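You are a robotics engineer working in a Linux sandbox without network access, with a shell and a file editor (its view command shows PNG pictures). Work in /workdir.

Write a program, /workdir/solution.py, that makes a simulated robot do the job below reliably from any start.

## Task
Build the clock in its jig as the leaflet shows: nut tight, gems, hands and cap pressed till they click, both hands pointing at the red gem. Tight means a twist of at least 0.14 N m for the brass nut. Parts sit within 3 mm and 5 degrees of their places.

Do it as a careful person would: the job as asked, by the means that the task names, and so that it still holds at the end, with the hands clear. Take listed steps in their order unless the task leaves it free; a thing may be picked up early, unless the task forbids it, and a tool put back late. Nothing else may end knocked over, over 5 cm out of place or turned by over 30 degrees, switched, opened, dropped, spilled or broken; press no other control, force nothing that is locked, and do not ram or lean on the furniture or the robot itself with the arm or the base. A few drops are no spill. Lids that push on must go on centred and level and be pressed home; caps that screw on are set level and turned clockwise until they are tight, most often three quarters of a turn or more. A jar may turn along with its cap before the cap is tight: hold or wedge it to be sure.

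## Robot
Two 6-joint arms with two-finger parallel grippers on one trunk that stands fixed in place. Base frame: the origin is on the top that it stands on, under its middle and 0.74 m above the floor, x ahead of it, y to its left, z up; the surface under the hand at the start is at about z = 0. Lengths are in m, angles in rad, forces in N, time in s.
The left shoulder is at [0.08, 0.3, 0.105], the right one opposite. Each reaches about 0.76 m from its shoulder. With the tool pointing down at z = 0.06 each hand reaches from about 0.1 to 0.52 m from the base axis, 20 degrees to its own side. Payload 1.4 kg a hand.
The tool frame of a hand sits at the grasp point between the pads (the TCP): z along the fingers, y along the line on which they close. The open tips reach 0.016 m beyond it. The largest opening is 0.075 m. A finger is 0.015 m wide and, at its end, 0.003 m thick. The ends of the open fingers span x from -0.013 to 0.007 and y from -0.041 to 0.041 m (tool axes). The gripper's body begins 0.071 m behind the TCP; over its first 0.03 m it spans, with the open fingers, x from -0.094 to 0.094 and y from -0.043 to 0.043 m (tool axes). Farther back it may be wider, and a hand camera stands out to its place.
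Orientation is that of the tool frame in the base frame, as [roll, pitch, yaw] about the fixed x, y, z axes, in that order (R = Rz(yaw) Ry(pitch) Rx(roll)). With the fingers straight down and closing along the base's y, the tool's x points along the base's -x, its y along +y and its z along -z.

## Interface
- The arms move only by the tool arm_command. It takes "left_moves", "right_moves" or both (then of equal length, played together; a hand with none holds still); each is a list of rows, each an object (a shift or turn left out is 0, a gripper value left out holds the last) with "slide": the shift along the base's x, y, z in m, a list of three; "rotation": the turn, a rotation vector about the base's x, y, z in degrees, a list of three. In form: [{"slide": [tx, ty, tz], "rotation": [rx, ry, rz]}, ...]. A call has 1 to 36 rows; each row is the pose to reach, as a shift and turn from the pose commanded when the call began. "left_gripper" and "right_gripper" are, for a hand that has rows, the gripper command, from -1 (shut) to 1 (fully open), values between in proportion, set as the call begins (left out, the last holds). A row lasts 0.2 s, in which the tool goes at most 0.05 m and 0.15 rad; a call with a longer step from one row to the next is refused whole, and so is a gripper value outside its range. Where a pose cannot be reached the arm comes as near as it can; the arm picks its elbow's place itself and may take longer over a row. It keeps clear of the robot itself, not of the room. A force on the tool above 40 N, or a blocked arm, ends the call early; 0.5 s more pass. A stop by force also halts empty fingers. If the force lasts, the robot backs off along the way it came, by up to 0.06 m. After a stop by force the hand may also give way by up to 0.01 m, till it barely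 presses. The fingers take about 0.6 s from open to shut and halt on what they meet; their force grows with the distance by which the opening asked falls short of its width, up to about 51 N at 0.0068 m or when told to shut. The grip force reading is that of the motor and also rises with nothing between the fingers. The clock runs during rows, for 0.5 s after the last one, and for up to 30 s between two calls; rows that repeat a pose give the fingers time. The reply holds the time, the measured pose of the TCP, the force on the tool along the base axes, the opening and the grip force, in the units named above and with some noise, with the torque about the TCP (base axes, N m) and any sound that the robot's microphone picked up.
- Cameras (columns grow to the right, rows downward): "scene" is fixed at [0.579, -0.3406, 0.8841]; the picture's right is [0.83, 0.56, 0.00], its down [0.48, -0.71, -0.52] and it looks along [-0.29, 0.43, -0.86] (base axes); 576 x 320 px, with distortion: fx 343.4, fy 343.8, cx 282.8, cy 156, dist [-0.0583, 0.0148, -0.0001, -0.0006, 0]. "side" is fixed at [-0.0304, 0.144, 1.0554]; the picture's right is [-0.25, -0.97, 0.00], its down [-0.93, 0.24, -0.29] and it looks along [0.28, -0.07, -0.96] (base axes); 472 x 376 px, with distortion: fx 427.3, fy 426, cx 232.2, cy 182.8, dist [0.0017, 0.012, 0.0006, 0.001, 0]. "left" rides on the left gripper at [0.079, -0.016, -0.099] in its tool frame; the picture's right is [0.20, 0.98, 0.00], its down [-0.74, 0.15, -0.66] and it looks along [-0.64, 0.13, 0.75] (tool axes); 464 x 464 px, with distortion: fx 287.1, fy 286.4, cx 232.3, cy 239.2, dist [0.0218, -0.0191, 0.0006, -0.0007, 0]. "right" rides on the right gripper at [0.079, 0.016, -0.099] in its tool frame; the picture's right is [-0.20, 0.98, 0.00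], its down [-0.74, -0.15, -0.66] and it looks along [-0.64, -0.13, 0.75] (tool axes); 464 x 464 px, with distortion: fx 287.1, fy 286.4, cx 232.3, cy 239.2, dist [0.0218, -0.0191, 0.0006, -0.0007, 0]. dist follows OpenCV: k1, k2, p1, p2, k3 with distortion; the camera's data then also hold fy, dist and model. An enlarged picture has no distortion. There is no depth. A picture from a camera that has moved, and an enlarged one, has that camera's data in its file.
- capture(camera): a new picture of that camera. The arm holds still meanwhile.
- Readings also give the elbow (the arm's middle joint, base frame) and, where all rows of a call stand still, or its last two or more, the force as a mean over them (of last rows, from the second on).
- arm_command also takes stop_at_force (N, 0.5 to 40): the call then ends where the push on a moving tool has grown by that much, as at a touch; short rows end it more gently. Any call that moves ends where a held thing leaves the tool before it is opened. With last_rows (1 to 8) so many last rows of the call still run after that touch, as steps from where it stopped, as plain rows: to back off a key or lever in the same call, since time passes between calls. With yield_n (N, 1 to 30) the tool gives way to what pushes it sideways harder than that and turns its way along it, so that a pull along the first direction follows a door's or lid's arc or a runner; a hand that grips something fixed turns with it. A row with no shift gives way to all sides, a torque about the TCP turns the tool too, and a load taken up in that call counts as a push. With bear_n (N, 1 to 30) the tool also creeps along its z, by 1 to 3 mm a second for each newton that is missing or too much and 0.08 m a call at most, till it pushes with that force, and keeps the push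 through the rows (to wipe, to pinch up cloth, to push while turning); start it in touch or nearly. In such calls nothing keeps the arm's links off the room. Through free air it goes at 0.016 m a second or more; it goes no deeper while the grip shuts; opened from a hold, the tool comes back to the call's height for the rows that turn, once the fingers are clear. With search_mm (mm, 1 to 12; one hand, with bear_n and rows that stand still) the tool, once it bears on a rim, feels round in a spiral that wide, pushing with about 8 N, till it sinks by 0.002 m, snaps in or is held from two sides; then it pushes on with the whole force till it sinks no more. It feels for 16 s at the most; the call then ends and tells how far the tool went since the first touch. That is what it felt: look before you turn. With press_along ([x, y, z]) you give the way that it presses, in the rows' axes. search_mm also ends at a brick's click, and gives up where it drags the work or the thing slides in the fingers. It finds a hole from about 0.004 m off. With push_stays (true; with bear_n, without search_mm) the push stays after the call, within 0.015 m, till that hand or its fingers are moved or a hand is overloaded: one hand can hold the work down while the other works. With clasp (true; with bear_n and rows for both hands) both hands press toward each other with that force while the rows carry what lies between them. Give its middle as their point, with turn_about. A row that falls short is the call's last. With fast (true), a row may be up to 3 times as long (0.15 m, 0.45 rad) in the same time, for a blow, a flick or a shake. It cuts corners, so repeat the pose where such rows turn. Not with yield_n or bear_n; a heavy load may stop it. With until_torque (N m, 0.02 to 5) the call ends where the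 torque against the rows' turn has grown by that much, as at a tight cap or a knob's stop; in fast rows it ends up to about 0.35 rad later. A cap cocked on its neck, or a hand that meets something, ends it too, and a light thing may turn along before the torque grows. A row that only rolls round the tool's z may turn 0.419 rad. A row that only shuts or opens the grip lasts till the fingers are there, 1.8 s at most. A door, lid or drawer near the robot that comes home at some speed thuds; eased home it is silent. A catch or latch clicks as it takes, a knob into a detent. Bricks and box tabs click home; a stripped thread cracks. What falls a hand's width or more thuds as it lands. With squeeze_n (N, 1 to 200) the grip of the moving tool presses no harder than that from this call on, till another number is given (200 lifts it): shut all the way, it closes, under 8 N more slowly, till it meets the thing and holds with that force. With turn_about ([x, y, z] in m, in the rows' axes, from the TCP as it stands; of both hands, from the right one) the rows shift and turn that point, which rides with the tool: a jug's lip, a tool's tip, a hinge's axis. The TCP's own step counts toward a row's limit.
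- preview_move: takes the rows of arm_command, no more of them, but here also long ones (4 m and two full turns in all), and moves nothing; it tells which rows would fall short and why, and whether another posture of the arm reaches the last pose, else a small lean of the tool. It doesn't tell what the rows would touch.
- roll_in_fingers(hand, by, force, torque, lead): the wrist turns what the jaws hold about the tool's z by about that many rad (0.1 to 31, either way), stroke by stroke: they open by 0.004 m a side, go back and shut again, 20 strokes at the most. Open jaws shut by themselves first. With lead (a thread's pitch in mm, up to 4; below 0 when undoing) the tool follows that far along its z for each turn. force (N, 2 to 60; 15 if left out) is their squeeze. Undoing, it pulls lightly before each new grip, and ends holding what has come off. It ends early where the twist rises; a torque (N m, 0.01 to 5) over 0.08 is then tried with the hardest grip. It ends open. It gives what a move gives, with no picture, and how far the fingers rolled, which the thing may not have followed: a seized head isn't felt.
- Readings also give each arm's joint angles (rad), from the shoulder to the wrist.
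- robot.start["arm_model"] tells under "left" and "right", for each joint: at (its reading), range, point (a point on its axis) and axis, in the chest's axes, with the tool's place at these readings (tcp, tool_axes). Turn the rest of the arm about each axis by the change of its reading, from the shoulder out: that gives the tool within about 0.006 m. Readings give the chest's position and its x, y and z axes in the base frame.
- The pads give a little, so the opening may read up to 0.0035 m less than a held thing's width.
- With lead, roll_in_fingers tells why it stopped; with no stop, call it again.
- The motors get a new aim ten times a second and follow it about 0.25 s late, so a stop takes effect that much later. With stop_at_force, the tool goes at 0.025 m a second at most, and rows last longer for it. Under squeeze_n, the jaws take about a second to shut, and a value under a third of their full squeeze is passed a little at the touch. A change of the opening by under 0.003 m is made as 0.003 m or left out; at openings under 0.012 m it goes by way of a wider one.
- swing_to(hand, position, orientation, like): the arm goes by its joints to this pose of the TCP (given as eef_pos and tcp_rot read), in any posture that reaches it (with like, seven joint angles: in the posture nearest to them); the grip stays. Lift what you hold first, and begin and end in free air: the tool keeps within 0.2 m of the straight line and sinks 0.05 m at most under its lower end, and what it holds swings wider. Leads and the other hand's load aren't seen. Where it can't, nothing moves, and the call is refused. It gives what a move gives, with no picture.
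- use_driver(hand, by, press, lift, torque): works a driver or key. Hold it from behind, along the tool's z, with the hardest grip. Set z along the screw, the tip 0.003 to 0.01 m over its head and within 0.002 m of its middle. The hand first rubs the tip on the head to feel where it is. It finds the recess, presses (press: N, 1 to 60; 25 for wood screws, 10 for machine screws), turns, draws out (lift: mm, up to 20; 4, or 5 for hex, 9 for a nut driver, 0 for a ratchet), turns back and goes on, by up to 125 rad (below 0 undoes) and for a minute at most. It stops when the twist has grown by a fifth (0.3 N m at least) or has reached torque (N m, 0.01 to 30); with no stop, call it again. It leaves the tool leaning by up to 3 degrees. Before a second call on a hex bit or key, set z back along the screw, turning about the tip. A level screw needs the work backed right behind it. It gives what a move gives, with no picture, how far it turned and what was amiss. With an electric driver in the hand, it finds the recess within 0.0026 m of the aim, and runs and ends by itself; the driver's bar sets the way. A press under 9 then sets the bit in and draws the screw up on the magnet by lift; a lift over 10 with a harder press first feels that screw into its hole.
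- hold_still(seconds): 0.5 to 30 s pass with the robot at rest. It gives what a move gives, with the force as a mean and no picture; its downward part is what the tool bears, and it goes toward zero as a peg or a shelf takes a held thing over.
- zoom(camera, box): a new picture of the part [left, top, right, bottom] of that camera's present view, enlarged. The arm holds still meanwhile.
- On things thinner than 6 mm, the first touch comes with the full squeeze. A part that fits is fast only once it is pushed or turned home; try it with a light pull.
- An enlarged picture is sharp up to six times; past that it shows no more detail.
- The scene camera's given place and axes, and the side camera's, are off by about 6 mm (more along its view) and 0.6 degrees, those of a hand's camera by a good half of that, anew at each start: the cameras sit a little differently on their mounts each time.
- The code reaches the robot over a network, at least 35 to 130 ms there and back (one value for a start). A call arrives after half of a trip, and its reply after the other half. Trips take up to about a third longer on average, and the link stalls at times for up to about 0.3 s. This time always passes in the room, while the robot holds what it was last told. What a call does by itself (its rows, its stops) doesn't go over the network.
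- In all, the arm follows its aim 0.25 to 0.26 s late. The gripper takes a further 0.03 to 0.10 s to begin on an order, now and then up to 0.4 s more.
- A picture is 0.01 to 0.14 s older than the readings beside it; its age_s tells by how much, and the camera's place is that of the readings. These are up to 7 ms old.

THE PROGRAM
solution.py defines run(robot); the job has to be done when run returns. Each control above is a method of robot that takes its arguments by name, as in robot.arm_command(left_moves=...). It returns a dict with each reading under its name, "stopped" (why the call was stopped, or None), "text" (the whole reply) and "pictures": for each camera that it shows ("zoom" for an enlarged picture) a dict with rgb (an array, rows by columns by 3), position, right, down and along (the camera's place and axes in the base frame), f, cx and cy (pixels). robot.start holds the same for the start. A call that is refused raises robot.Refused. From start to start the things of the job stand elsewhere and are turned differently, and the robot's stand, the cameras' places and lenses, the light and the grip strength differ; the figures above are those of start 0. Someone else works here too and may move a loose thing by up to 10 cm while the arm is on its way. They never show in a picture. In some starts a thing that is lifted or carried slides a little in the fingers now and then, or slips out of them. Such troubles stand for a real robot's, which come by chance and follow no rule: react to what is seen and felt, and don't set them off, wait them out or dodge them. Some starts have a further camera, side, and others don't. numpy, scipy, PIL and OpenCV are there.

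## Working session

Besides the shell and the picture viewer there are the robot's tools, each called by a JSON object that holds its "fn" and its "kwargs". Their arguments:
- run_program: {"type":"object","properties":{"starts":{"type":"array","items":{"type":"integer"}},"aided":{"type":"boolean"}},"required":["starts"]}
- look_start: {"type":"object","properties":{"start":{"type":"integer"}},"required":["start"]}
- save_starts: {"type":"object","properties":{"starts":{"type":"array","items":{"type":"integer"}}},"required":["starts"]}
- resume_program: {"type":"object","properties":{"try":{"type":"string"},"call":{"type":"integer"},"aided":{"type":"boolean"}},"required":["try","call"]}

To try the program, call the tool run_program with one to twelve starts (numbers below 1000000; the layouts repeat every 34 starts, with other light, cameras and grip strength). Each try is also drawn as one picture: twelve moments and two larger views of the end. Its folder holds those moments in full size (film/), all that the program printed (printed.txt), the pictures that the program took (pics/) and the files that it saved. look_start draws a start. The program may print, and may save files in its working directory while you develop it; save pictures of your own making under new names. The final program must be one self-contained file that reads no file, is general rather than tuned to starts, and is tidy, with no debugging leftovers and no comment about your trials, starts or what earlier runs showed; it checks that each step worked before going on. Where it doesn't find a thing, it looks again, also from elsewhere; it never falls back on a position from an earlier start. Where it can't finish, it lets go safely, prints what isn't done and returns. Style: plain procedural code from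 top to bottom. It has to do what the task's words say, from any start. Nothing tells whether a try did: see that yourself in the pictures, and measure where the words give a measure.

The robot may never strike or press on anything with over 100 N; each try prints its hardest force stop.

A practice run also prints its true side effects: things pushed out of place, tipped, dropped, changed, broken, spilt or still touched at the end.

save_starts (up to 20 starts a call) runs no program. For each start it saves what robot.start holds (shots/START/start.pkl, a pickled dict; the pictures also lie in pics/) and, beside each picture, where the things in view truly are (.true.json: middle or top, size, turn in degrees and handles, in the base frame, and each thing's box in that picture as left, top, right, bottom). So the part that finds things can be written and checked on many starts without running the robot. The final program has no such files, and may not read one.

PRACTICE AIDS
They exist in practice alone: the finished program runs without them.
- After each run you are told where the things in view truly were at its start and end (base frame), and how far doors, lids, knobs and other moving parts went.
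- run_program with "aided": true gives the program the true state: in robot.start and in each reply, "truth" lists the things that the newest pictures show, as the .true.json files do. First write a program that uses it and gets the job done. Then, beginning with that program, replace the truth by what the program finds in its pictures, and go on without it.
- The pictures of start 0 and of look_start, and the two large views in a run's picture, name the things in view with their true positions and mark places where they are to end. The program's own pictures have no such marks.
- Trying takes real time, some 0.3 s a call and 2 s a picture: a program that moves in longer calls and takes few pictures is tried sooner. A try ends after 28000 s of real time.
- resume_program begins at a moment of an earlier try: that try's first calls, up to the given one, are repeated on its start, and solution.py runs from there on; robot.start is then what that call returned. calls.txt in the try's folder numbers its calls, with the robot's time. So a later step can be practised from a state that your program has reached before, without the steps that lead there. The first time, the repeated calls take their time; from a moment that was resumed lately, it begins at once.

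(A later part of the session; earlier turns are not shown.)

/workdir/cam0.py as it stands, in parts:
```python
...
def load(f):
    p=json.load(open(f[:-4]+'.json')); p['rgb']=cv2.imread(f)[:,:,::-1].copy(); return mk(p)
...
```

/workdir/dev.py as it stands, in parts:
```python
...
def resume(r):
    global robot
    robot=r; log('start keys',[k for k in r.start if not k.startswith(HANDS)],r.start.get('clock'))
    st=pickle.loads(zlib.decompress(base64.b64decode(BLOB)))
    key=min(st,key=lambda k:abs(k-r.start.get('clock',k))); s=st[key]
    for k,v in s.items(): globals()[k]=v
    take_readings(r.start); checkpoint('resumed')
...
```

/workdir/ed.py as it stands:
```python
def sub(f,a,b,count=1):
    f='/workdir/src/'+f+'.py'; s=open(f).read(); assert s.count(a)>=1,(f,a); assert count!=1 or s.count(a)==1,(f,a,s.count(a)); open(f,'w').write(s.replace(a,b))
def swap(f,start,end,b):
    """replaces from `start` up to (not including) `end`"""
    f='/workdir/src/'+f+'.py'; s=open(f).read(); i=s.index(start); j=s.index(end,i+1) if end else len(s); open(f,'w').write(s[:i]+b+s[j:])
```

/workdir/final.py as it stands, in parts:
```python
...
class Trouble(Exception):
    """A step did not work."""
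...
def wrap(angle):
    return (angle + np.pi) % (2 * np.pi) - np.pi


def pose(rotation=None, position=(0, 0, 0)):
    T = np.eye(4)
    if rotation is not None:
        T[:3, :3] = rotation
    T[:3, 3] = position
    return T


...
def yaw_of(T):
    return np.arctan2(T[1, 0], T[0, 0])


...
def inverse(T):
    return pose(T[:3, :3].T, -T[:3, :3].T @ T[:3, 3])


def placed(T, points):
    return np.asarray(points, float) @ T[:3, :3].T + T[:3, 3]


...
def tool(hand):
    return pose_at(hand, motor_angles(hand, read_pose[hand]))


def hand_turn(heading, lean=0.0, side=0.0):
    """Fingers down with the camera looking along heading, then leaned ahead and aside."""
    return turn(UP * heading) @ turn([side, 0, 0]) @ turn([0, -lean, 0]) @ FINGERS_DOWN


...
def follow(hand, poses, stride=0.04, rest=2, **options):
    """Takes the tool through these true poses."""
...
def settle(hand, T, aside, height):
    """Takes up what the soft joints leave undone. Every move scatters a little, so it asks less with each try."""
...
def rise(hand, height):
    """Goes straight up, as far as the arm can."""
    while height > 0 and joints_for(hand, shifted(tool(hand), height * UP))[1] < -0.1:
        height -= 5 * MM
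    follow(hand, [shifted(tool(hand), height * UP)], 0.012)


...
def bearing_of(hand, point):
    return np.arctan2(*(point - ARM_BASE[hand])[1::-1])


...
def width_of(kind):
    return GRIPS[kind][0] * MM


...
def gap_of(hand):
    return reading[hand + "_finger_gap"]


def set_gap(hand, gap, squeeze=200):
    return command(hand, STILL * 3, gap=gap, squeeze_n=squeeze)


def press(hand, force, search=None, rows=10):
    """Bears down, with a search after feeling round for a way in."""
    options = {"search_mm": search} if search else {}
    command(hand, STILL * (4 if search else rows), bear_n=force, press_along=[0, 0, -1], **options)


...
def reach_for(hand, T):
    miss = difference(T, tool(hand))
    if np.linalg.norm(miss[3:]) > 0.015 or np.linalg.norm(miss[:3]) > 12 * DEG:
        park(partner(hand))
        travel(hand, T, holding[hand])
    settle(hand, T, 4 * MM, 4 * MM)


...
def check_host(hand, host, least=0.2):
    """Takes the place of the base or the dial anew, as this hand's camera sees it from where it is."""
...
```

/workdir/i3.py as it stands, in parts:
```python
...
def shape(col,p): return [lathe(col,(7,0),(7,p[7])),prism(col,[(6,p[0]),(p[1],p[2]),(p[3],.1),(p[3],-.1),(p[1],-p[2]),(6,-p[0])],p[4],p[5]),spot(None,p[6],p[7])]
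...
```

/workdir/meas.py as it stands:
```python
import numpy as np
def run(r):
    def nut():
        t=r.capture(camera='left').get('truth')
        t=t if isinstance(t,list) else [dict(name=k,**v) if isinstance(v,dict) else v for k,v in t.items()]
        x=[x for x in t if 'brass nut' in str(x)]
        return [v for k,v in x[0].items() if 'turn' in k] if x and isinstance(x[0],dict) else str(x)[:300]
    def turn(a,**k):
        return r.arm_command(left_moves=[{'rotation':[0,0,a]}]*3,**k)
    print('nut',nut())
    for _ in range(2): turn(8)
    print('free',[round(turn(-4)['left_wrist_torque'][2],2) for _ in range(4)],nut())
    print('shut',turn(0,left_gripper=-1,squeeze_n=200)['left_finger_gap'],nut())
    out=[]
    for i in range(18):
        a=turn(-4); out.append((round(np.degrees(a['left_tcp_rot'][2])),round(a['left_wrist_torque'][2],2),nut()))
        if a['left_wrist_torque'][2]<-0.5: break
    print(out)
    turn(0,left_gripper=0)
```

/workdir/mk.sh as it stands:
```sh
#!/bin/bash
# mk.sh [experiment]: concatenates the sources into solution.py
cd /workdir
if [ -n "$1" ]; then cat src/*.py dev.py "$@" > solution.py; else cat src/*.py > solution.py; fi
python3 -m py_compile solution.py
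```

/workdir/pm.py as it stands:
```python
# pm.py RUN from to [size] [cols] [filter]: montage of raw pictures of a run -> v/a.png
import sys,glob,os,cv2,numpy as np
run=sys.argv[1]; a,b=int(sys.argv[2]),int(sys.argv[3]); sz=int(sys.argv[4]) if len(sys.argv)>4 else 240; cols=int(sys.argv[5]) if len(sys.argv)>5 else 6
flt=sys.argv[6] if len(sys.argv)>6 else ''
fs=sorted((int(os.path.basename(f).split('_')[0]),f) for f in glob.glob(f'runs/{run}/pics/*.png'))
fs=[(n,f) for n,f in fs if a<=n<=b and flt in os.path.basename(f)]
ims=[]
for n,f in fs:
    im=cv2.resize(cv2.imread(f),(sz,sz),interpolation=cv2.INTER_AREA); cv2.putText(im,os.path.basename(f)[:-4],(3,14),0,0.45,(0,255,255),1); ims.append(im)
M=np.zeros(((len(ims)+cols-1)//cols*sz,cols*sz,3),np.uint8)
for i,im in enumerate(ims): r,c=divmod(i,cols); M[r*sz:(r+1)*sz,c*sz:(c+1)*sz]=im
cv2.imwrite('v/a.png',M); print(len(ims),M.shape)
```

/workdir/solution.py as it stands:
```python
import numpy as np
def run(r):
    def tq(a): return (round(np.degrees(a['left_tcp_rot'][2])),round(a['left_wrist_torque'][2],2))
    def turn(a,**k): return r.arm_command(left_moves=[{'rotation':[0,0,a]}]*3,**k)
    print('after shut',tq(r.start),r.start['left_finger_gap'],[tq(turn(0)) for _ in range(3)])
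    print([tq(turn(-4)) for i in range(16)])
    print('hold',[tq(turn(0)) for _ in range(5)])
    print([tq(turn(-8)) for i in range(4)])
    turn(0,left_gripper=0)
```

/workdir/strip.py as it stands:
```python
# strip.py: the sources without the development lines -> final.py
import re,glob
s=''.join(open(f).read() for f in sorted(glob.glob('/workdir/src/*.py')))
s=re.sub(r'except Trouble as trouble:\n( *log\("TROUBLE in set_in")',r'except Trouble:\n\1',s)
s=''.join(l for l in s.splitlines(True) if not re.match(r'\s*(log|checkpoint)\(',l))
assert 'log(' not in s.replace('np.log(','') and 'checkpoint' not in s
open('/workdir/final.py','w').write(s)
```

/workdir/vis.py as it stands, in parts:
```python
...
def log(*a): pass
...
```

```bash
cd /workdir && cp final_049.py solution.py; cat > z16.py <<'E'
import pickle,glob,sys,numpy as np
for d in sorted(glob.glob('runs/0[345]*_start*')):
    if int(d[5:8])<33: continue
    try: f=open(d+'/rec.pkl','rb'); st=pickle.load(f)
    except Exception: continue
    rows=[]
    while 1:
        try: c,a,r=pickle.load(f)
        except Exception: break
        if not isinstance(r,dict) or 'left_tcp_rot' not in r: continue
        t={x['name']:x for x in r.get('truth') or []}
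        rows.append((a.get('until_torque'),t.get('brass nut',{}).get('yaw'),t.get('steel washer',{}).get('yaw'),r['left_finger_gap']*1e3,np.degrees(r['left_tcp_rot'][2]),r['left_wrist_torque'][2],r.get('stopped'),t.get('clock movement',{}).get('yaw')))
    I=[i for i,x in enumerate(rows) if x[0]]
    if not I or rows[I[0]][1] is None: continue
    print(d[5:].replace('_start',':'),'set',rows[I[0]-2][1],end=' | ')
    for i in I:
        if rows[i][6]: print('%.2f gap %.1f tq0 %.2f nut %s>%s>%s w %s>%s hand %d |'%(rows[i][0],rows[i-1][3],rows[i-1][5],rows[i-2][1],rows[i-1][1],rows[i+1][1],rows[i-2][2],rows[i+1][2],(rows[i-1][4]-rows[i][4])%360),end=' ')
    print()
E
python3 z16.py | sed 's/\.0\([> ]\)/\1/g' | tail -48
```

```text
035:38 set -64 | 0.10 gap 20.8 tq0 -0.06 nut 55>56>-75 w 46>46 hand 144 | 0.22 gap 20.8 tq0 -0.03 nut -75>-75>-85 w 46>46 hand 10 | 
035:41 set 48 | 0.10 gap 21.1 tq0 0.00 nut -31>-31>-67 w 48>45 hand 46 | 0.22 gap 20.7 tq0 -0.01 nut -67>-67>-76 w 45>45 hand 9 | 
035:44 set -67 | 0.10 gap 20.7 tq0 0.01 nut 124>125>-32 w 161>9 hand 165 | 0.10 gap 20.4 tq0 -0.01 nut -39>-39>169 w 11>11 hand 151 | 0.22 gap 20.5 tq0 0.02 nut 169>169>156 w 11>10 hand 13 | 
035:45 set 95 | 0.10 gap 20.1 tq0 0.00 nut -133>-131>98 w 164>149 hand 134 | 0.22 gap 20.7 tq0 -0.08 nut 98>98>90 w 149>149 hand 10 | 
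035:47 set -57 | 0.10 gap 21.2 tq0 -0.01 nut 68>68>-32 w -67>-167 hand 99 | 0.22 gap 20.7 tq0 -0.01 nut -32>-32>-39 w -166>-172 hand 18 | 
035:49 set -88 | 0.10 gap 20.8 tq0 -0.01 nut 31>32>-79 w -25>-25 hand 122 | 0.22 gap 20 tq0 -0.04 nut -79>-78>-109 w -25>-26 hand 37 | 
035:50 set -79 | 0.10 gap 19.8 tq0 -0.01 nut 54>58>-70 w -62>-61 hand 129 | 0.22 gap 20.4 tq0 -0.08 nut -70>-69>-98 w -61>-63 hand 42 | 
035:52 set -58 | 0.10 gap 21.1 tq0 -0.03 nut 67>67>-52 w 20>20 hand 118 | 0.22 gap 20.5 tq0 -0.04 nut -52>-52>-65 w 20>19 hand 13 | 
040:35 set -42 | 0.10 gap 20.7 tq0 -0.06 nut 86>86>-33 w 162>162 hand 130 | 0.22 gap 20.4 tq0 -0.08 nut -33>-33>-50 w 162>162 hand 31 | 
040:36 set -34 | 0.10 gap 20.8 tq0 0.01 nut 53>53>-29 w -135>-135 hand 97 | 0.22 gap 20.6 tq0 -0.01 nut -29>-29>-35 w -135>-135 hand 6 | 
040:39 set -151 | 0.10 gap 20.8 tq0 0.02 nut -12>-12>-143 w 65>65 hand 143 | 0.22 gap 20.8 tq0 0.02 nut -143>-143>-156 w 65>65 hand 12 | 
040:40 set 38 | 0.10 gap 20.6 tq0 -0.01 nut 168>168>46 w -25>-25 hand 133 | 0.22 gap 20.6 tq0 0.01 nut 46>46>32 w -25>-25 hand 32 | 
040:42 set -100 | 0.10 gap 20.7 tq0 -0.01 nut 31>32>-100 w 157>157 hand 144 | 0.22 gap 20.7 tq0 -0.05 nut -99>-100>-104 w 157>156 hand 4 | 
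040:46 set -68 | 0.10 gap 20.9 tq0 -0.05 nut 66>66>-68 w 75>75 hand 132 | 0.22 gap 19.6 tq0 -0.04 nut -68>-68>-78 w 75>75 hand 12 | 
040:51 set -145 | 0.10 gap 21 tq0 -0.02 nut -30>-30>-138 w -100>-99 hand 108 | 0.22 gap 20.7 tq0 -0.01 nut -138>-138>-151 w -99>-101 hand 13 | 
040:54 set 116 | 0.10 gap 20 tq0 0.02 nut -87>-86>159 w 73>-45 hand 118 | 0.10 gap 20.9 tq0 -0.03 nut -49>-49>-133 w 39>-21 hand 97 | 0.10 gap 21.3 tq0 -0.04 nut -154>-154>125 w 123>67 hand 81 | 0.22 gap 20 tq0 0.01 nut 125>124>112 w 67>67 hand 9 | 
040:55 set -75 | 0.10 gap 20.9 tq0 0.00 nut 55>55>-66 w -133>-133 hand 136 | 0.22 gap 20.7 tq0 -0.01 nut -66>-66>-80 w -133>-133 hand 33 | 
040:56 set -74 | 0.10 gap 20.5 tq0 -0.01 nut 48>48>-76 w -144>-143 hand 135 | 0.22 gap 20.5 tq0 -0.04 nut -76>-76>-91 w -143>-144 hand 16 | 
041:57 set -174 | 0.10 gap 21.1 tq0 -0.05 nut -51>-50>-166 w 135>135 hand 119 | 0.22 gap 20.7 tq0 -0.02 nut -166>-166>179 w 135>134 hand 14 | 
041:74 set -153 | 0.10 gap 20.5 tq0 -0.02 nut -15>-13>-148 w -25>-25 hand 146 | 0.22 gap 20.5 tq0 -0.03 nut -147>-148>-168 w -25>-26 hand 20 | 
041:87 set -58 | 0.10 gap 20.2 tq0 0.00 nut 75>75>-52 w 15>15 hand 133 | 0.22 gap 20.7 tq0 -0.04 nut -52>-52>-55 w 15>14 hand 4 | 
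042:101 set -69 | 0.10 gap 20.9 tq0 0.01 nut 56>57>-64 w 135>134 hand 132 | 0.22 gap 20.5 tq0 -0.09 nut -64>-63>-86 w 134>132 hand 40 | 
042:58 set -54 | 0.10 gap 21.1 tq0 -0.03 nut 67>67>-50 w -106>-166 hand 120 | 0.22 gap 20.5 tq0 -0.06 nut -50>-50>-60 w -166>-167 hand 9 | 
042:59 set -57 | 0.10 gap 20.5 tq0 0.00 nut 58>58>-49 w -45>-45 hand 118 | 0.22 gap 19.5 tq0 -0.10 nut -49>-49>-62 w -45>-46 hand 16 | 
042:60 set -51 | 0.10 gap 21.1 tq0 0.02 nut 84>84>-48 w -54>-72 hand 128 | 0.22 gap 19.4 tq0 0.02 nut -48>-48>-57 w -72>-73 hand 9 | 
042:61 set -20 | 0.10 gap 21.1 tq0 0.00 nut -20>-20>144 w -46>130 hand 196 | 0.10 gap 20 tq0 -0.02 nut -179>-173>49 w -151>83 hand 137 | 0.10 gap 21.2 tq0 0.01 nut 84>85>-68 w 119>-26 hand 164 | 0.10 gap 20.5 tq0 -0.01 nut 87>87>-12 w -140>-140 hand 106 | 0.22 gap 20.5 tq0 -0.03 nut -12>-12>-16 w -140>-144 hand 4 | 
042:62 set -69 | 0.10 gap 19.8 tq0 -0.01 nut 57>57>-67 w 36>36 hand 126 | 0.22 gap 20.4 tq0 -0.01 nut -67>-67>-83 w 36>36 hand 27 | 
042:63 set -32 | 0.10 gap 20.7 tq0 -0.05 nut 102>103>-28 w -90>-90 hand 142 | 0.22 gap 20.7 tq0 -0.06 nut -28>-28>-52 w -90>-92 hand 24 | 
042:64 set -78 | 0.10 gap 20.6 tq0 0.00 nut 56>57>-73 w -73>-72 hand 142 | 0.22 gap 20.6 tq0 0.00 nut -73>-73>-86 w -72>-73 hand 13 | 
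042:65 set -73 | 0.10 gap 20.7 tq0 -0.02 nut 49>50>-66 w -144>-143 hand 125 | 0.22 gap 20.4 tq0 0.02 nut -66>-65>-81 w -143>-145 hand 25 | 
042:66 set 29 | 0.10 gap 20.9 tq0 0.00 nut 167>168>37 w 14>14 hand 143 | 0.22 gap 20.9 tq0 0.04 nut 37>37>24 w 14>13 hand 13 | 
042:77 set -36 | 0.10 gap 20.4 tq0 -0.03 nut 90>90>-32 w -2>-1 hand 130 | 0.22 gap 20.4 tq0 -0.02 nut -32>-33>-57 w -1>-3 hand 39 | 
042:83 set -49 | 0.10 gap 20.4 tq0 0.01 nut 79>80>-44 w -71>-74 hand 133 | 0.22 gap 20.7 tq0 -0.02 nut -44>-43>-57 w -74>-75 hand 30 | 
045:136 set -68 | 0.10 gap 20.9 tq0 -0.07 nut 68>68>-59 w -112>-112 hand 130 | 0.22 gap 20 tq0 -0.04 nut -59>-59>-67 w -112>-114 hand 5 | 
045:137 set -71 | 0.10 gap 21.1 tq0 -0.02 nut 71>71>-62 w -117>-117 hand 136 | 0.22 gap 19.4 tq0 -0.01 nut -62>-62>-77 w -117>-118 hand 15 | 
045:138 set -51 | 0.10 gap 20.8 tq0 -0.02 nut 53>54>-43 w -89>-90 hand 110 | 0.22 gap 19.7 tq0 -0.02 nut -43>-44>-59 w -90>-90 hand 14 | 
045:139 set -37 | 0.10 gap 20 tq0 -0.06 nut 65>66>-31 w 46>46 hand 99 | 0.22 gap 20.5 tq0 -0.03 nut -31>-31>-55 w 46>45 hand 24 | 
045:140 set -63 | 0.10 gap 20.8 tq0 -0.02 nut -169>-169>74 w 146>88 hand 129 | 0.10 gap 20.8 tq0 -0.03 nut 11>11>-56 w 45>44 hand 80 | 0.22 gap 20.3 tq0 -0.02 nut -56>-55>-83 w 44>43 hand 37 | 
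045:141 set -147 | 0.10 gap 20.8 tq0 -0.01 nut -16>-14>-138 w -162>-161 hand 137 | 0.22 gap 20.8 tq0 -0.02 nut -138>-138>-151 w -161>-162 hand 13 | 
045:143 set -68 | 0.10 gap 20.7 tq0 -0.01 nut 57>58>-60 w -136>-135 hand 129 | 0.22 gap 20.4 tq0 -0.04 nut -60>-60>-57 w -135>-137 hand 6 | 
045:144 set -113 | 0.10 gap 21 tq0 -0.06 nut 17>17>-105 w -62>-62 hand 123 | 0.22 gap 20.3 tq0 -0.04 nut -105>-105>-120 w -62>-63 hand 14 | 
045:146 set -36 | 0.10 gap 20.8 tq0 0.03 nut 76>77>-86 w -161>-161 hand 176 | 0.22 gap 20.6 tq0 -0.01 nut -86>-86>-99 w -161>-163 hand 29 | 
045:147 set -6 | 0.10 gap 21.2 tq0 0.00 nut 163>163>-2 w -78>-79 hand 160 | 0.22 gap 20.7 tq0 0.01 nut -2>-2>-39 w -79>-80 hand 37 | 
045:148 set -60 | 0.10 gap 21.1 tq0 -0.02 nut 66>66>-57 w 162>96 hand 126 | 0.22 gap 19.8 tq0 0.06 nut -57>-61>-95 w 96>94 hand 32 | 
045:149 set -69 | 0.10 gap 21 tq0 -0.04 nut 67>67>-45 w 162>83 hand 112 | 0.22 gap 20.6 tq0 -0.02 nut -45>-46>-54 w 84>78 hand 7 | 
048:152 set -93 | 0.10 gap 20.5 tq0 -0.05 nut 6>6>-86 w 115>115 hand 101 | 0.22 gap 20.5 tq0 -0.04 nut -87>-87>-110 w 115>114 hand 23 | 
048:154 set -86 | 0.10 gap 21 tq0 -0.02 nut 39>39>-71 w 73>17 hand 121 | 0.22 gap 19.8 tq0 -0.09 nut -71>-70>-103 w 17>15 hand 38 | 
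048:158 set -80 | 0.10 gap 20.7 tq0 -0.08 nut 50>50>-72 w 168>168 hand 132 | 0.22 gap 20.7 tq0 -0.01 nut -72>-72>-87 w 168>167 hand 31 | 
```

```bash
cd /workdir && cat > src/80_nut.py <<'E'


# ---------------------------------------------------------------- the nut

NUT_GAP, TIPS_OVER_DIAL = 0.036, 5.5 * MM
SNUG, TIGHT = 0.1, 0.22  # N m


def over_nut(angle, height=0.0):
    axis = placed(the("dial").T, [0, 0, 0.02 + TIPS_OVER_DIAL + height])
    return pose(hand_turn(bearing_of("left", axis) + angle * DEG), axis)


def wrist_angle():
    return wrap(yaw_of(inverse(over_nut(0)) @ tool("left"))) / -DEG


def twist_at(angle):
    """Turns the wrist on to this angle. Returns the torque that works against it once it is at rest."""
    follow("left", [over_nut(angle)])
    return -read_pose["left"][:3, 2] @ reading["left_wrist_torque"]


def come_round_nut():
    """Takes the open fingers down round the nut. They feel for the dial's height, so as not to grip the washer as well."""
    reach_for("left", over_nut(0, 0.035))
    check_host("left", the("dial"))
    settle("left", over_nut(0, 0.022), 1.5 * MM, 4 * MM)
    follow("left", [over_nut(0)], 0.008)
    press("left", 3)
    log("felt dial", (over_nut(0, -TIPS_OVER_DIAL) - tool("left"))[:3, 3] / MM, reading["left_contact_force"])
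    trim["left"] += np.clip((over_nut(0, -TIPS_OVER_DIAL) - tool("left"))[2, 3], -4 * MM, 4 * MM)
    rise("left", 0.012)


def wind_back():
    """Turns the open fingers back to where a stroke begins."""
    follow("left", [over_nut(a) for a in np.linspace(wrist_angle(), 105, 2 + int(abs(105 - wrist_angle()) / 20))], fast=True)
    settle("left", over_nut(105), 1.5 * MM, 1.2 * MM)


def grip_nut(squeeze):
    set_gap("left", 0.0, squeeze)
    log("nut grip", gap_of("left") / MM, (tool("left") - over_nut(0))[:3, 3] / MM)
    if not -4 * MM < gap_of("left") - width_of("nut") < 2 * MM:
        raise Trouble("the nut is not between the fingers")


def run_down():
    """Turns the nut on by one stroke of the wrist. Returns the degrees turned, and whether it has got snug."""
    wind_back()
    grip_nut(20)
    reply = follow("left", [over_nut(a) for a in range(98, -106, -7)], until_torque=SNUG)
    turned = 105 - wrist_angle()
    log("nut turned", turned, reply["stopped"], reading["left_contact_force"], reading["left_wrist_torque"])
    set_gap("left", NUT_GAP)
    return turned, "torque" in str(reply["stopped"])


def draw_tight():
    """Turns the snug nut on in small steps with the hardest grip. Returns whether it has borne the full twist three times running."""
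    wind_back()
    friction = max(np.mean([twist_at(angle) for angle in (98, 94, 90)]), 0.0)
    grip_nut(200)
    twists = [0.0, 0.0]
    for angle in range(85, -106, -5):
        twists.append(twist_at(angle) - friction)
        if min(twists[-3:]) > TIGHT:
            break
    log("twists", friction, np.array(twists[2:]) * 100)
    set_gap("left", NUT_GAP)
    return min(twists[-3:]) > TIGHT


def tighten_nut():
    """Runs the nut down stroke by stroke, and draws it tight once it is snug."""
    total, in_place = 0.0, False
    set_gap("left", NUT_GAP)
    for _ in range(22):
        try:
            if not in_place:
                come_round_nut()
            turned, snug = run_down()
            total, in_place = total + turned, True
            if snug and draw_tight() and total > 4 * 360:
                rise("left", 0.04)
                return
        except Trouble as trouble:
            print(f"nut: {trouble}")
            log("TROUBLE", "nut", trouble)
            set_gap("left", NUT_GAP)
            rise("left", 0.035)
            in_place = False
    raise Trouble("the nut does not get tight")
E
cat res.py; for r in 045_start149 045_start143 042_start61 048_start154 040_start54; do echo $r $(grep "CHECKPOINT nut" runs/$r/log.txt); done
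cat > exp.py <<'E'
TIGHT=0.36
TR={}
inner_call=call
def call(control,**a):
    r=inner_call(control,**a)
    TR.update({x['name']:x for x in r.get('truth') or []}); return r
def tr(): return (TR['brass nut']['yaw'],TR['steel washer']['yaw'],TR['clock dial']['yaw'])
plain_twist,plain_grip=twist_at,grip_nut
def twist_at(a):
    t=plain_twist(a); log('tw',round(wrist_angle()),t,*tr(),gap_of('left')/MM,(tool('left')-over_nut(0))[:3,3]/MM,reading['left_contact_force']); return t
def grip_nut(s):
    plain_grip(s); log('truth',*tr(),TR['brass nut']['foot_top_z'])
def run(r):
    resume(r); tighten_nut()
E
```

```text
# res.py run:call [run:call ...] -> blob.py with the checkpoints, keyed by clock
from vis import *
import zlib,base64
out={}
for a in sys.argv[1:]:
    run,n=a.split(':'); n=int(n); R=state(run,n)
    for c in R.calls[:n]:
        if isinstance(c[2],dict): take_readings(c[2])
    clock=[c[2]['clock'] for c in R.calls[:n] if isinstance(c[2],dict) and 'clock' in c[2]][-1]
    out[clock]=pickle.loads(pickle.dumps({k:globals()[k] for k in ('things','arm_error','mount_error','mount_given','table_colour','opening','lenses','reading','read_pose','trim','holding','fallen','NAME')}))
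    print(a,'-> call',len(open(R.dir+'/calls.txt').readlines())-len(R.calls)+n,clock,[(t.kind,t.fixed) for t in things if t.fixed])
open('blob.py','w').write('BLOB=%r\n'%base64.b64encode(zlib.compress(pickle.dumps(out))))
045_start149 [205 581s] CHECKPOINT nut on [272 1031s] CHECKPOINT nut
045_start143 [228 650s] CHECKPOINT nut on [292 1107s] CHECKPOINT nut
042_start61 [257 691s] CHECKPOINT nut on [333 1254s] CHECKPOINT nut
048_start154 [263 488s] CHECKPOINT nut on [330 1005s] CHECKPOINT nut
040_start54 [262 533s] CHECKPOINT nut on [339 1011s] CHECKPOINT nut
```

```bash
cd /workdir && python3 res.py 045_start149:205 045_start143:228 042_start61:257 048_start154:263 040_start54:262 | cut -c1-60 && ./mk.sh blob.py exp.py
```

```text
045_start149:205 -> call 205 393.1 [('base', True), ('dial',
045_start143:228 -> call 228 446.9 [('base', True), ('dial',
042_start61:257 -> call 257 548.4 [('base', True), ('dial', 
048_start154:263 -> call 263 494.1 [('base', True), ('dial',
040_start54:262 -> call 262 453.5 [('base', True), ('dial', 
```

{"fn": "resume_program", "kwargs": {"try": "045_start149", "call": 205, "aided": true}}

```text
start 149: the program ran to its end; ended at 598 s after 80 calls; force stops 0; side effects: none; picture: runs/053_start149/film.png
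truly, at the start (base frame, m): clock movement middle [0.129, 0.157, 0.027], turned 42.0 degrees; rubber washer middle [0.422, -0.035, 0.02], turned -90.0 degrees; clock dial middle [0.407, 0.36, 0.032], turned -83.0 degrees; steel washer middle [0.422, -0.085, 0.019], turned -90.0 degrees; brass nut middle [0.422, -0.135, 0.022], turned -90.0 degrees; hour hand middle [0.482, -0.048, 0.022], turned 180.0 degrees; minute hand middle [0.482, -0.158, 0.022], turned -180.0 degrees; centre cap middle [0.385, -0.203, 0.006], turned -34.0 degrees; green gem middle [0.208, 0.057, 0.008], turned -96.0 degrees; pink gem middle [0.332, -0.125, 0.017], turned -90.0 degrees; blue gem middle [0.107, 0.052, 0.008], turned 131.0 degrees; green gem middle [0.092, -0.032, 0.008], turned 22.0 degrees; pink gem middle [0.176, -0.132, 0.009], turned 154.0 degrees; blue gem middle [0.332, -0.085, 0.017], turned -90.0 degrees; green gem middle [0.252, -0.125, 0.017], turned -90.0 degrees; pink gem middle [0.167, 0.024, 0.009], turned 157.0 degrees
truly, at the end (base frame, m): clock movement middle [0.331, 0.13, 0.047], turned -91.0 degrees; rubber washer middle [0.337, 0.13, 0.038], turned -79.0 degrees; clock dial middle [0.337, 0.13, 0.042], turned -91.0 degrees; steel washer middle [0.337, 0.13, 0.045], turned -60.0 degrees; brass nut middle [0.337, 0.13, 0.05], turned -92.0 degrees; hour hand middle [0.483, -0.048, 0.022], turned 180.0 degrees; minute hand middle [0.483, -0.158, 0.022], turned 180.0 degrees; centre cap middle [0.385, -0.203, 0.006], turned -34.0 degrees; green gem middle [0.208, 0.057, 0.008], turned -96.0 degrees; pink gem middle [0.332, -0.125, 0.017], turned -90.0 degrees; blue gem middle [0.107, 0.052, 0.008], turned 131.0 degrees; green gem middle [0.092,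 -0.032, 0.008], turned 22.0 degrees; pink gem middle [0.176, -0.132, 0.009], turned 154.0 degrees; blue gem middle [0.332, -0.085, 0.017], turned -90.0 degrees; green gem middle [0.252, -0.125, 0.017], turned -90.0 degrees; pink gem middle [0.167, 0.024, 0.009], turned 157.0 degrees
```

```bash
cd /workdir && cut -d' ' -f3- runs/053_start149/log.txt | grep -v "^ *>" | sed 's/; the commanded.*one//; s/, /,/g' | cut -c1-130 | tail -62
```

```text
start keys ['stopped','text','clock','chest position','chest axes','truth','pictures','arm_model'] 393.1
CHECKPOINT resumed
host dial q 0.54 r[-0.1,0.3,-0.2] s[-2.7,1.4,-0.8]
felt dial [-1.4,-0.3,-1.7] [-2.3,0.2,0.8]
nut grip 21.0 [0.4,-0.3,0.1]
truth -68.0 -59.0 -90.0 [0.052,0.059]
nut turned 209.16 None [1.2,-0.4,1.5] [-0.05,-0.04,0.01]
nut grip 21.0 [1.0,-0.8,0.4]
truth 83.0 -58.0 -89.0 [0.051,0.059]
nut turned 209.04 None [2.2,-1.4,2.5] [-0.01,0.0,0.04]
nut grip 21.0 [1.1,-0.5,1.1]
truth -112.0 -58.0 -89.0 [0.051,0.058]
nut turned 208.76 None [0.8,-1.3,4.2] [-0.02,0.0,0.02]
nut grip 20.6 [1.2,-0.7,0.2]
truth 40.0 -58.0 -89.0 [0.05,0.058]
nut turned 209.16 None [1.5,-1.3,-0.2] [-0.07,-0.08,0.04]
nut grip 21.0 [1.3,0.5,0.5]
truth -158.0 -58.0 -89.0 [0.05,0.057]
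nut turned 209.28 None [1.6,-0.9,2.0] [-0.16,-0.03,0.06]
nut grip 20.6 [0.6,-1.4,-0.2]
truth -6.0 -58.0 -89.0 [0.049,0.057]
nut turned 208.76 None [1.4,-0.2,0.1] [-0.07,-0.04,0.05]
nut grip 21.0 [0.6,0.3,0.9]
truth 159.0 -58.0 -89.0 [0.049,0.056]
nut turned 208.93 None [1.3,-1.8,2.8] [-0.07,-0.02,0.06]
nut grip 20.6 [0.7,0.7,-0.3]
truth -49.0 -58.0 -89.0 [0.048,0.056]
nut turned 208.82 None [2.5,-0.9,0.2] [-0.04,0.0,0.09]
nut grip 21.0 [0.4,-0.5,0.5]
truth 113.0 -58.0 -89.0 [0.047,0.055]
nut turned 209.05 None [0.9,-0.4,2.2] [-0.04,-0.04,0.03]
nut grip 20.6 [0.3,-0.2,0.5]
truth -95.0 -58.0 -89.0 [0.047,0.054]
nut turned 208.93 None [1.6,-1.4,3.3] [-0.09,-0.02,0.05]
nut grip 21.0 [0.1,-0.6,-0.1]
truth 69.0 -58.0 -90.0 [0.046,0.054]
nut turned 129.95 stopped in row 21 (left hand): the torque grew by the amount asked [-0.2,0.6,0.4] [-0.01,0.01,-0.04]
tw 99 -0.01 -61.0 -58.0 -89.0 36.0 [0.8,-0.0,1.0] [-2.8,0.8,-0.7]
tw 94 -0.02 -61.0 -58.0 -89.0 36.0 [1.1,-1.0,0.0] [-2.9,0.6,-0.8]
tw 90 0.03 -61.0 -58.0 -89.0 36.0 [-0.5,0.1,-0.6] [-2.2,1.4,-0.5]
nut grip 19.9 [-0.1,0.3,-0.4]
truth -61.0 -59.0 -90.0 [0.046,0.054]
tw 85 0.0 -62.0 -59.0 -90.0 19.6 [0.7,0.4,-0.4] [-1.4,0.5,-0.5]
tw 81 0.15 -64.0 -60.0 -90.0 19.2 [-0.3,-0.1,-0.4] [-3.1,1.3,0.0]
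tw 76 0.24 -69.0 -60.0 -91.0 19.2 [0.2,-0.5,-0.2] [-2.6,0.9,0.2]
tw 71 0.3 -74.0 -60.0 -91.0 19.2 [0.1,-0.3,0.3] [-2.4,0.3,0.8]
tw 65 0.34 -79.0 -60.0 -91.0 19.2 [0.1,-0.4,0.2] [-3.8,0.2,-0.2]
tw 61 0.4 -83.0 -60.0 -91.0 19.2 [0.0,-0.4,0.2] [-2.8,1.1,0.1]
tw 55 0.46 -88.0 -60.0 -91.0 19.2 [0.1,0.0,0.3] [-2.2,-0.1,0.6]
tw 50 0.53 -92.0 -60.0 -91.0 19.2 [-0.0,-0.2,0.2] [-2.6,1.8,0.8]
twists 0.0 [0.1,15.1,24.0,30.3,34.0,40.0,46.1,53.1]
```

{"fn": "resume_program", "kwargs": {"try": "045_start143", "call": 228, "aided": true}}

```text
start 143: the program ran to its end; ended at 653 s after 81 calls; force stops 0; side effects: none; picture: runs/054_start143/film.png
truly, at the start (base frame, m): clock movement middle [0.173, 0.398, 0.027], turned -7.0 degrees; rubber washer middle [0.422, 0.065, 0.02], turned -90.0 degrees; clock dial middle [0.383, 0.499, 0.032], turned -72.0 degrees; steel washer middle [0.422, 0.015, 0.019], turned -90.0 degrees; brass nut middle [0.422, -0.035, 0.022], turned -90.0 degrees; hour hand middle [0.482, 0.052, 0.022], turned 180.0 degrees; minute hand middle [0.482, -0.058, 0.022], turned -180.0 degrees; centre cap middle [0.427, -0.158, 0.006], turned 104.0 degrees; green gem middle [0.292, 0.015, 0.017], turned -90.0 degrees; pink gem middle [0.332, -0.025, 0.017], turned -90.0 degrees; blue gem middle [0.061, 0.102, 0.008], turned 131.0 degrees; green gem middle [0.17, -0.109, 0.008], turned -82.0 degrees; pink gem middle [0.239, -0.132, 0.008], turned -134.0 degrees; blue gem middle [0.332, 0.015, 0.017], turned -90.0 degrees; green gem middle [0.252, -0.025, 0.017], turned -90.0 degrees; pink gem middle [0.292, 0.055, 0.017], turned -90.0 degrees
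truly, at the end (base frame, m): clock movement middle [0.331, 0.23, 0.047], turned -92.0 degrees; rubber washer middle [0.336, 0.23, 0.038], turned -13.0 degrees; clock dial middle [0.337, 0.23, 0.042], turned -91.0 degrees; steel washer middle [0.337, 0.23, 0.045], turned 44.0 degrees; brass nut middle [0.337, 0.23, 0.05], turned -89.0 degrees; hour hand middle [0.484, 0.05, 0.022], turned -180.0 degrees; minute hand middle [0.484, -0.06, 0.022], turned -180.0 degrees; centre cap middle [0.427, -0.158, 0.006], turned 104.0 degrees; green gem middle [0.292, 0.015, 0.017], turned -90.0 degrees; pink gem middle [0.332, -0.025, 0.017], turned -90.0 degrees; blue gem middle [0.061, 0.102, 0.008], turned 131.0 degrees; green gem middle [0.17, -0.109, 0.008], turned -82.0 degrees; pink gem middle [0.239, -0.132, 0.008], turned -134.0 degrees; blue gem middle [0.332, 0.015, 0.017], turned -90.0 degrees; green gem middle [0.252, -0.025, 0.017], turned -90.0 degrees; pink gem middle [0.292, 0.055, 0.017], turned -90.0 degrees
```

{"fn": "resume_program", "kwargs": {"try": "042_start61", "call": 257, "aided": true}}

```text
refused: try: one of 049_start164, 049_start173, 049_start171, 049_start169, 049_start167, 049_start163, 049_start162, 050_start165, 051_start167, 052_start167, 053_start149, 054_start143
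```

{"fn": "resume_program", "kwargs": {"try": "040_start54", "call": 262, "aided": true}}

```text
refused: try: one of 049_start164, 049_start173, 049_start171, 049_start169, 049_start167, 049_start163, 049_start162, 050_start165, 051_start167, 052_start167, 053_start149, 054_start143
```

{"fn": "resume_program", "kwargs": {"try": "048_start154", "call": 263, "aided": true}}

```text
start 154: the program ran to its end; ended at 701 s after 80 calls; force stops 0; side effects: none; picture: runs/055_start154/film.png
truly, at the start (base frame, m): clock movement middle [0.146, 0.101, 0.027], turned 38.0 degrees; rubber washer middle [0.391, -0.015, 0.02], turned -88.0 degrees; clock dial middle [0.343, 0.417, 0.032], turned -57.0 degrees; steel washer middle [0.393, -0.065, 0.019], turned -88.0 degrees; brass nut middle [0.396, -0.115, 0.022], turned -88.0 degrees; hour hand middle [0.452, -0.025, 0.022], turned -178.0 degrees; minute hand middle [0.457, -0.135, 0.022], turned -178.0 degrees; centre cap middle [0.398, -0.165, 0.024], turned -88.0 degrees; green gem middle [0.11, -0.002, 0.008], turned -48.0 degrees; pink gem middle [0.332, -0.125, 0.017], turned -90.0 degrees; blue gem middle [0.196, -0.012, 0.008], turned 53.0 degrees; green gem middle [0.126, -0.122, 0.008], turned -82.0 degrees; pink gem middle [0.161, -0.162, 0.009], turned 128.0 degrees; blue gem middle [0.332, -0.085, 0.017], turned -90.0 degrees; green gem middle [0.14, -0.055, 0.009], turned -171.0 degrees; pink gem middle [0.315, -0.009, 0.009], turned -67.0 degrees
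truly, at the end (base frame, m): clock movement middle [0.331, 0.13, 0.047], turned -92.0 degrees; rubber washer middle [0.337, 0.13, 0.038], turned -32.0 degrees; clock dial middle [0.337, 0.13, 0.042], turned -92.0 degrees; steel washer middle [0.337, 0.13, 0.045], turned -69.0 degrees; brass nut middle [0.337, 0.13, 0.05], turned -111.0 degrees; hour hand middle [0.454, -0.025, 0.022], turned -178.0 degrees; minute hand middle [0.458, -0.135, 0.022], turned -178.0 degrees; centre cap middle [0.399, -0.165, 0.024], turned -88.0 degrees; green gem middle [0.11, -0.002, 0.008], turned -48.0 degrees; pink gem middle [0.332, -0.125, 0.017], turned -90.0 degrees; blue gem middle [0.196, -0.012, 0.008], turned 53.0 degrees; green gem middle [0.126, -0.122, 0.008], turned -82.0 degrees; pink gem middle [0.161, -0.162, 0.009], turned 128.0 degrees; blue gem middle [0.332, -0.085, 0.017], turned -90.0 degrees; green gem middle [0.14, -0.055, 0.009], turned -171.0 degrees; pink gem middle [0.315, -0.009, 0.009], turned -67.0 degrees
```

```bash
cd /workdir && for d in runs/05[4-7]_start*; do echo == $d; cut -d' ' -f3- $d/log.txt | grep -v "^ *>" | sed 's/; the commanded.*one//; s/, /,/g' > /tmp/l; grep "felt\|TROUBLE" /tmp/l; grep truth /tmp/l | awk '{printf "%d/%d ",$2,$3}'; echo; grep "^tw " /tmp/l | awk '{printf "(%s %s n%d w%d g%s) ",$2,$3,$4,$5,$7}'; echo; done
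```

```text
== runs/054_start143
felt dial [0.1,-0.0,-1.8] [-0.1,0.0,1.9]
0/0 -67/46 86/46 -123/45 41/46 -168/45 -4/46 147/46 -48/46 103/46 -95/46 57/46 -59/46 
(99 0.0 n-59 w46 g35.7) (94 0.02 n-59 w46 g35.7) (90 0.02 n-59 w46 g35.7) (86 0.2 n-62 w45 g20.7) (80 0.24 n-68 w44 g20.7) (75 0.3 n-73 w44 g20.7) (70 0.29 n-76 w44 g20.7) (64 0.14 n-76 w44 g20.4) (59 0.04 n-76 w44 g20.1) (54 -0.1 n-74 w46 g19.5) (51 0.12 n-76 w45 g19.2) (47 0.4 n-79 w44 g19.2) (40 0.46 n-85 w44 g19.2) (35 0.53 n-89 w44 g19.2) 
== runs/055_start154
felt dial [-0.4,0.7,-2.1] [0.2,1.3,1.8]
0/0 -84/-68 69/-68 -137/-68 23/-68 178/-68 -23/-68 131/-68 -66/-68 93/-68 -112/-68 40/-68 -78/-68 
(99 0.02 n-78 w-68 g35.7) (94 0.02 n-78 w-68 g35.7) (90 0.03 n-78 w-68 g35.7) (86 0.18 n-82 w-69 g20.7) (80 0.28 n-88 w-69 g20.7) (75 0.29 n-93 w-69 g20.7) (70 0.29 n-96 w-70 g20.7) (64 0.19 n-96 w-69 g20.7) (59 0.12 n-96 w-69 g20.4) (55 0.01 n-95 w-69 g19.8) (50 0.1 n-96 w-69 g19.2) (47 0.37 n-97 w-69 g19.2) (40 0.44 n-103 w-69 g19.2) (35 0.49 n-108 w-70 g19.2) (31 0.53 n-112 w-70 g19.5) 
```

```bash
cd /workdir && cat > /tmp/e.py <<'E'
from ed import *
sub('80_nut','SNUG, TIGHT = 0.1, 0.22','SNUG, TIGHT = 0.1, 0.21')
sub('80_nut','three times running','twice running')
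sub('80_nut','twists = [0.0, 0.0]','twists = [0.0]')
sub('80_nut','        if min(twists[-3:]) > TIGHT:','        if min(twists[-2:]) > TIGHT:')
sub('80_nut','    return min(twists[-3:]) > TIGHT','    return min(twists[-2:]) > TIGHT')
sub('80_nut','twists[2:]','twists[1:]')
E
PYTHONPATH=. python3 /tmp/e.py; python3 strip.py && cp final.py solution.py
python3 pm.py 049_start167 1009 1036 400 4
```

```text
7 (800, 1600, 3)
```

View /workdir/v/a.png

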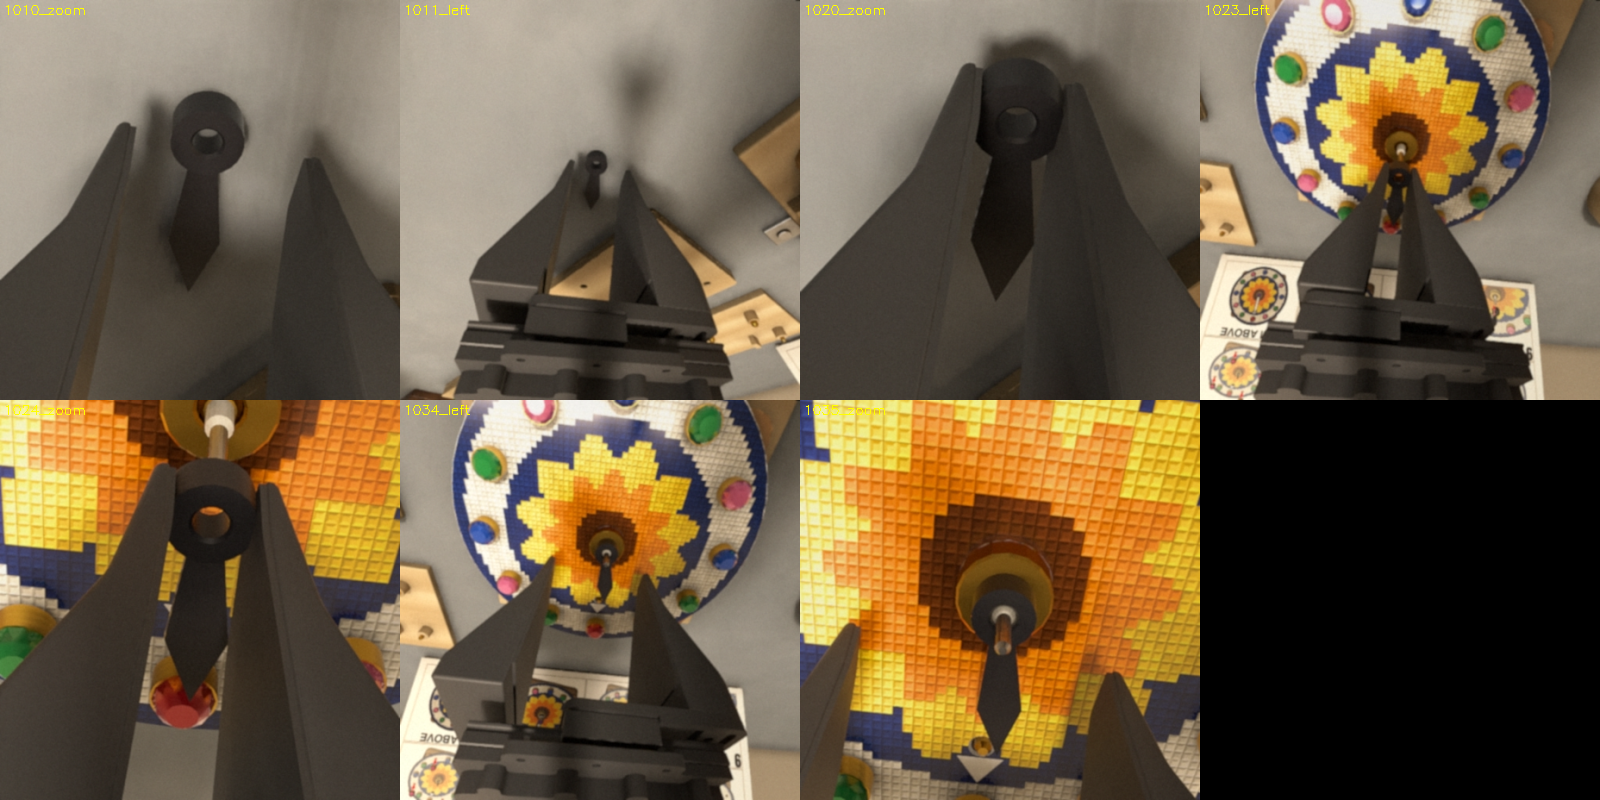

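```bash
cd /workdir && cat raw.py | head -50; python3 - <<'E'
import json,numpy as np,cv2
def cam(n):
    c=json.load(open(f'runs/049_start167/pics/{n}.json')); c['w']=cv2.imread(f'runs/049_start167/pics/{n}.png').shape[1]; return c
def pt(c,u,v,z):
    k=c['w']/400; d=np.array(c['right'])*(u*k-c['cx'])/c['f']+np.array(c['down'])*(v*k-c['cy'])/c.get('fy',c['f'])+np.array(c['along']); p=np.array(c['position']); return p+d*(z-p[2])/d[2]
def ang(a,b): return round(np.degrees(np.arctan2(*(b-a)[1::-1])),1),round(np.linalg.norm((b-a)[:2])*1e3,1)
for n in ('1010_zoom','1020_zoom','1023_left','1024_zoom','1034_left'):
    c=cam(n); print(n,c['position'],round(np.degrees(np.arctan2(c['right'][1],c['right'][0])),1),c['along'])
c=cam('1023_left'); print('dial 6->12',ang(pt(c,215,5,.054),pt(c,191,228,.054)),'9->3',ang(pt(c,312,160,.054),pt(c,82,132,.054)))
c=cam('1024_zoom'); print('blade',[ang(pt(c,210,121,z+.005),pt(c,190,297,z)) for z in (.082,.088)])
c=cam('1034_left'); print('dial 9->3',ang(pt(c,323,158,.054),pt(c,82,132,.054)))
c=cam('1035_zoom'); print('blade',ang(pt(c,203,215,.062),pt(c,195,347,.057)))
E
awk '$1>=975 && $1<=1000' runs/049_start167/calls.txt | tr '\n' ';'
```

```text
# views of stripped runs, rebuilt from the pictures' camera data: from raw import *
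from vis import *
import os
def pic(run,f):
    d=json.load(open(f[:-4]+'.json')); d['rgb']=cv2.imread(f)[:,:,::-1].copy(); return d
def files(run): return sorted((int(os.path.basename(f).split('_')[0]),f) for f in glob.glob(f'/workdir/runs/{run}/pics/*.png') if not os.path.basename(f).startswith('000'))
def start_of(run):
    if os.path.exists(f'/workdir/runs/{run}/rec.pkl'): return pickle.load(open(f'/workdir/runs/{run}/rec.pkl','rb'))
    return pickle.load(open(f'/workdir/shots/{run.split("start")[1]}/start.pkl','rb'))
def reset(run):
    things.clear(); fixes.clear(); table_colour.clear(); false_sightings.clear(); fallen.clear()
    for h in HANDS: arm_error[h][:]=0; mount_error[h][:]=0; trim[h]=0
    begin(start_of(run))
def raw_view(run,n,gap=0.075,hand=None):
    f=dict(files(run))[n]; p=pic(run,f); h=hand or os.path.basename(f)[:-4].split('_')[1]
    C=camera_pose(p)
    if 'zoom' in f:
        assert hand
    read_pose[h]=C@inverse(mount_given[h]); reading[h+'_finger_gap']=gap
    return view_of(h,p)
def sweep(run):
    reset(run); fs=files(run); views=[]
    for part in (fs[:3],fs[3:7]):
        own=[raw_view(run,n) for n,_ in part]; views+=own
        learn_colour_cast(own); find_fingers([refreshed(v) for v in own])
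    return [refreshed(v) for v in views]
1010_zoom [0.1377, 0.0889, 0.1465] 43.3 [0.3976, -0.4403, -0.805]
1020_zoom [0.137, 0.0852, 0.1449] 43.4 [0.4027, -0.4368, -0.8044]
1023_left [0.2642, 0.1719, 0.2046] 99.0 [0.6047, 0.0698, -0.7935]
1024_zoom [0.2642, 0.1719, 0.2046] 99.0 [0.6047, 0.0699, -0.7935]
1034_left [0.2682, 0.1703, 0.196] 98.7 [0.6069, 0.0627, -0.7924]
dial 6->12 (np.float64(3.2), np.float64(143.6)) 9->3 (np.float64(-87.6), np.float64(149.7))
blade [(np.float64(3.3), np.float64(40.1)), (np.float64(3.3), np.float64(38.3))]
dial 9->3 (np.float64(-86.9), np.float64(147.4))
blade (np.float64(6.4), np.float64(37.9))
975 1853.1 s zoom;976 1856.0 s arm_command;977 1862.9 s arm_command;978 1871.1 s arm_command;979 1872.7 s arm_command;980 1872.9 s zoom;981 1875.3 s arm_command;982 1876.8 s arm_command;983 1878.0 s arm_command;984 1879.3 s arm_command;985 1880.5 s arm_command;986 1883.5 s arm_command;987 1884.7 s arm_command;988 1884.9 s capture;989 1886.3 s arm_command;990 1886.5 s capture;991 1886.7 s zoom;992 1891.3 s arm_command;993 1891.5 s zoom;994 1893.1 s arm_command;995 1895.7 s arm_command;996 1897.2 s arm_command;997 1898.7 s arm_command;998 1898.8 s zoom;999 1907.2 s arm_command;1000 1909.8 s arm_command;
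```

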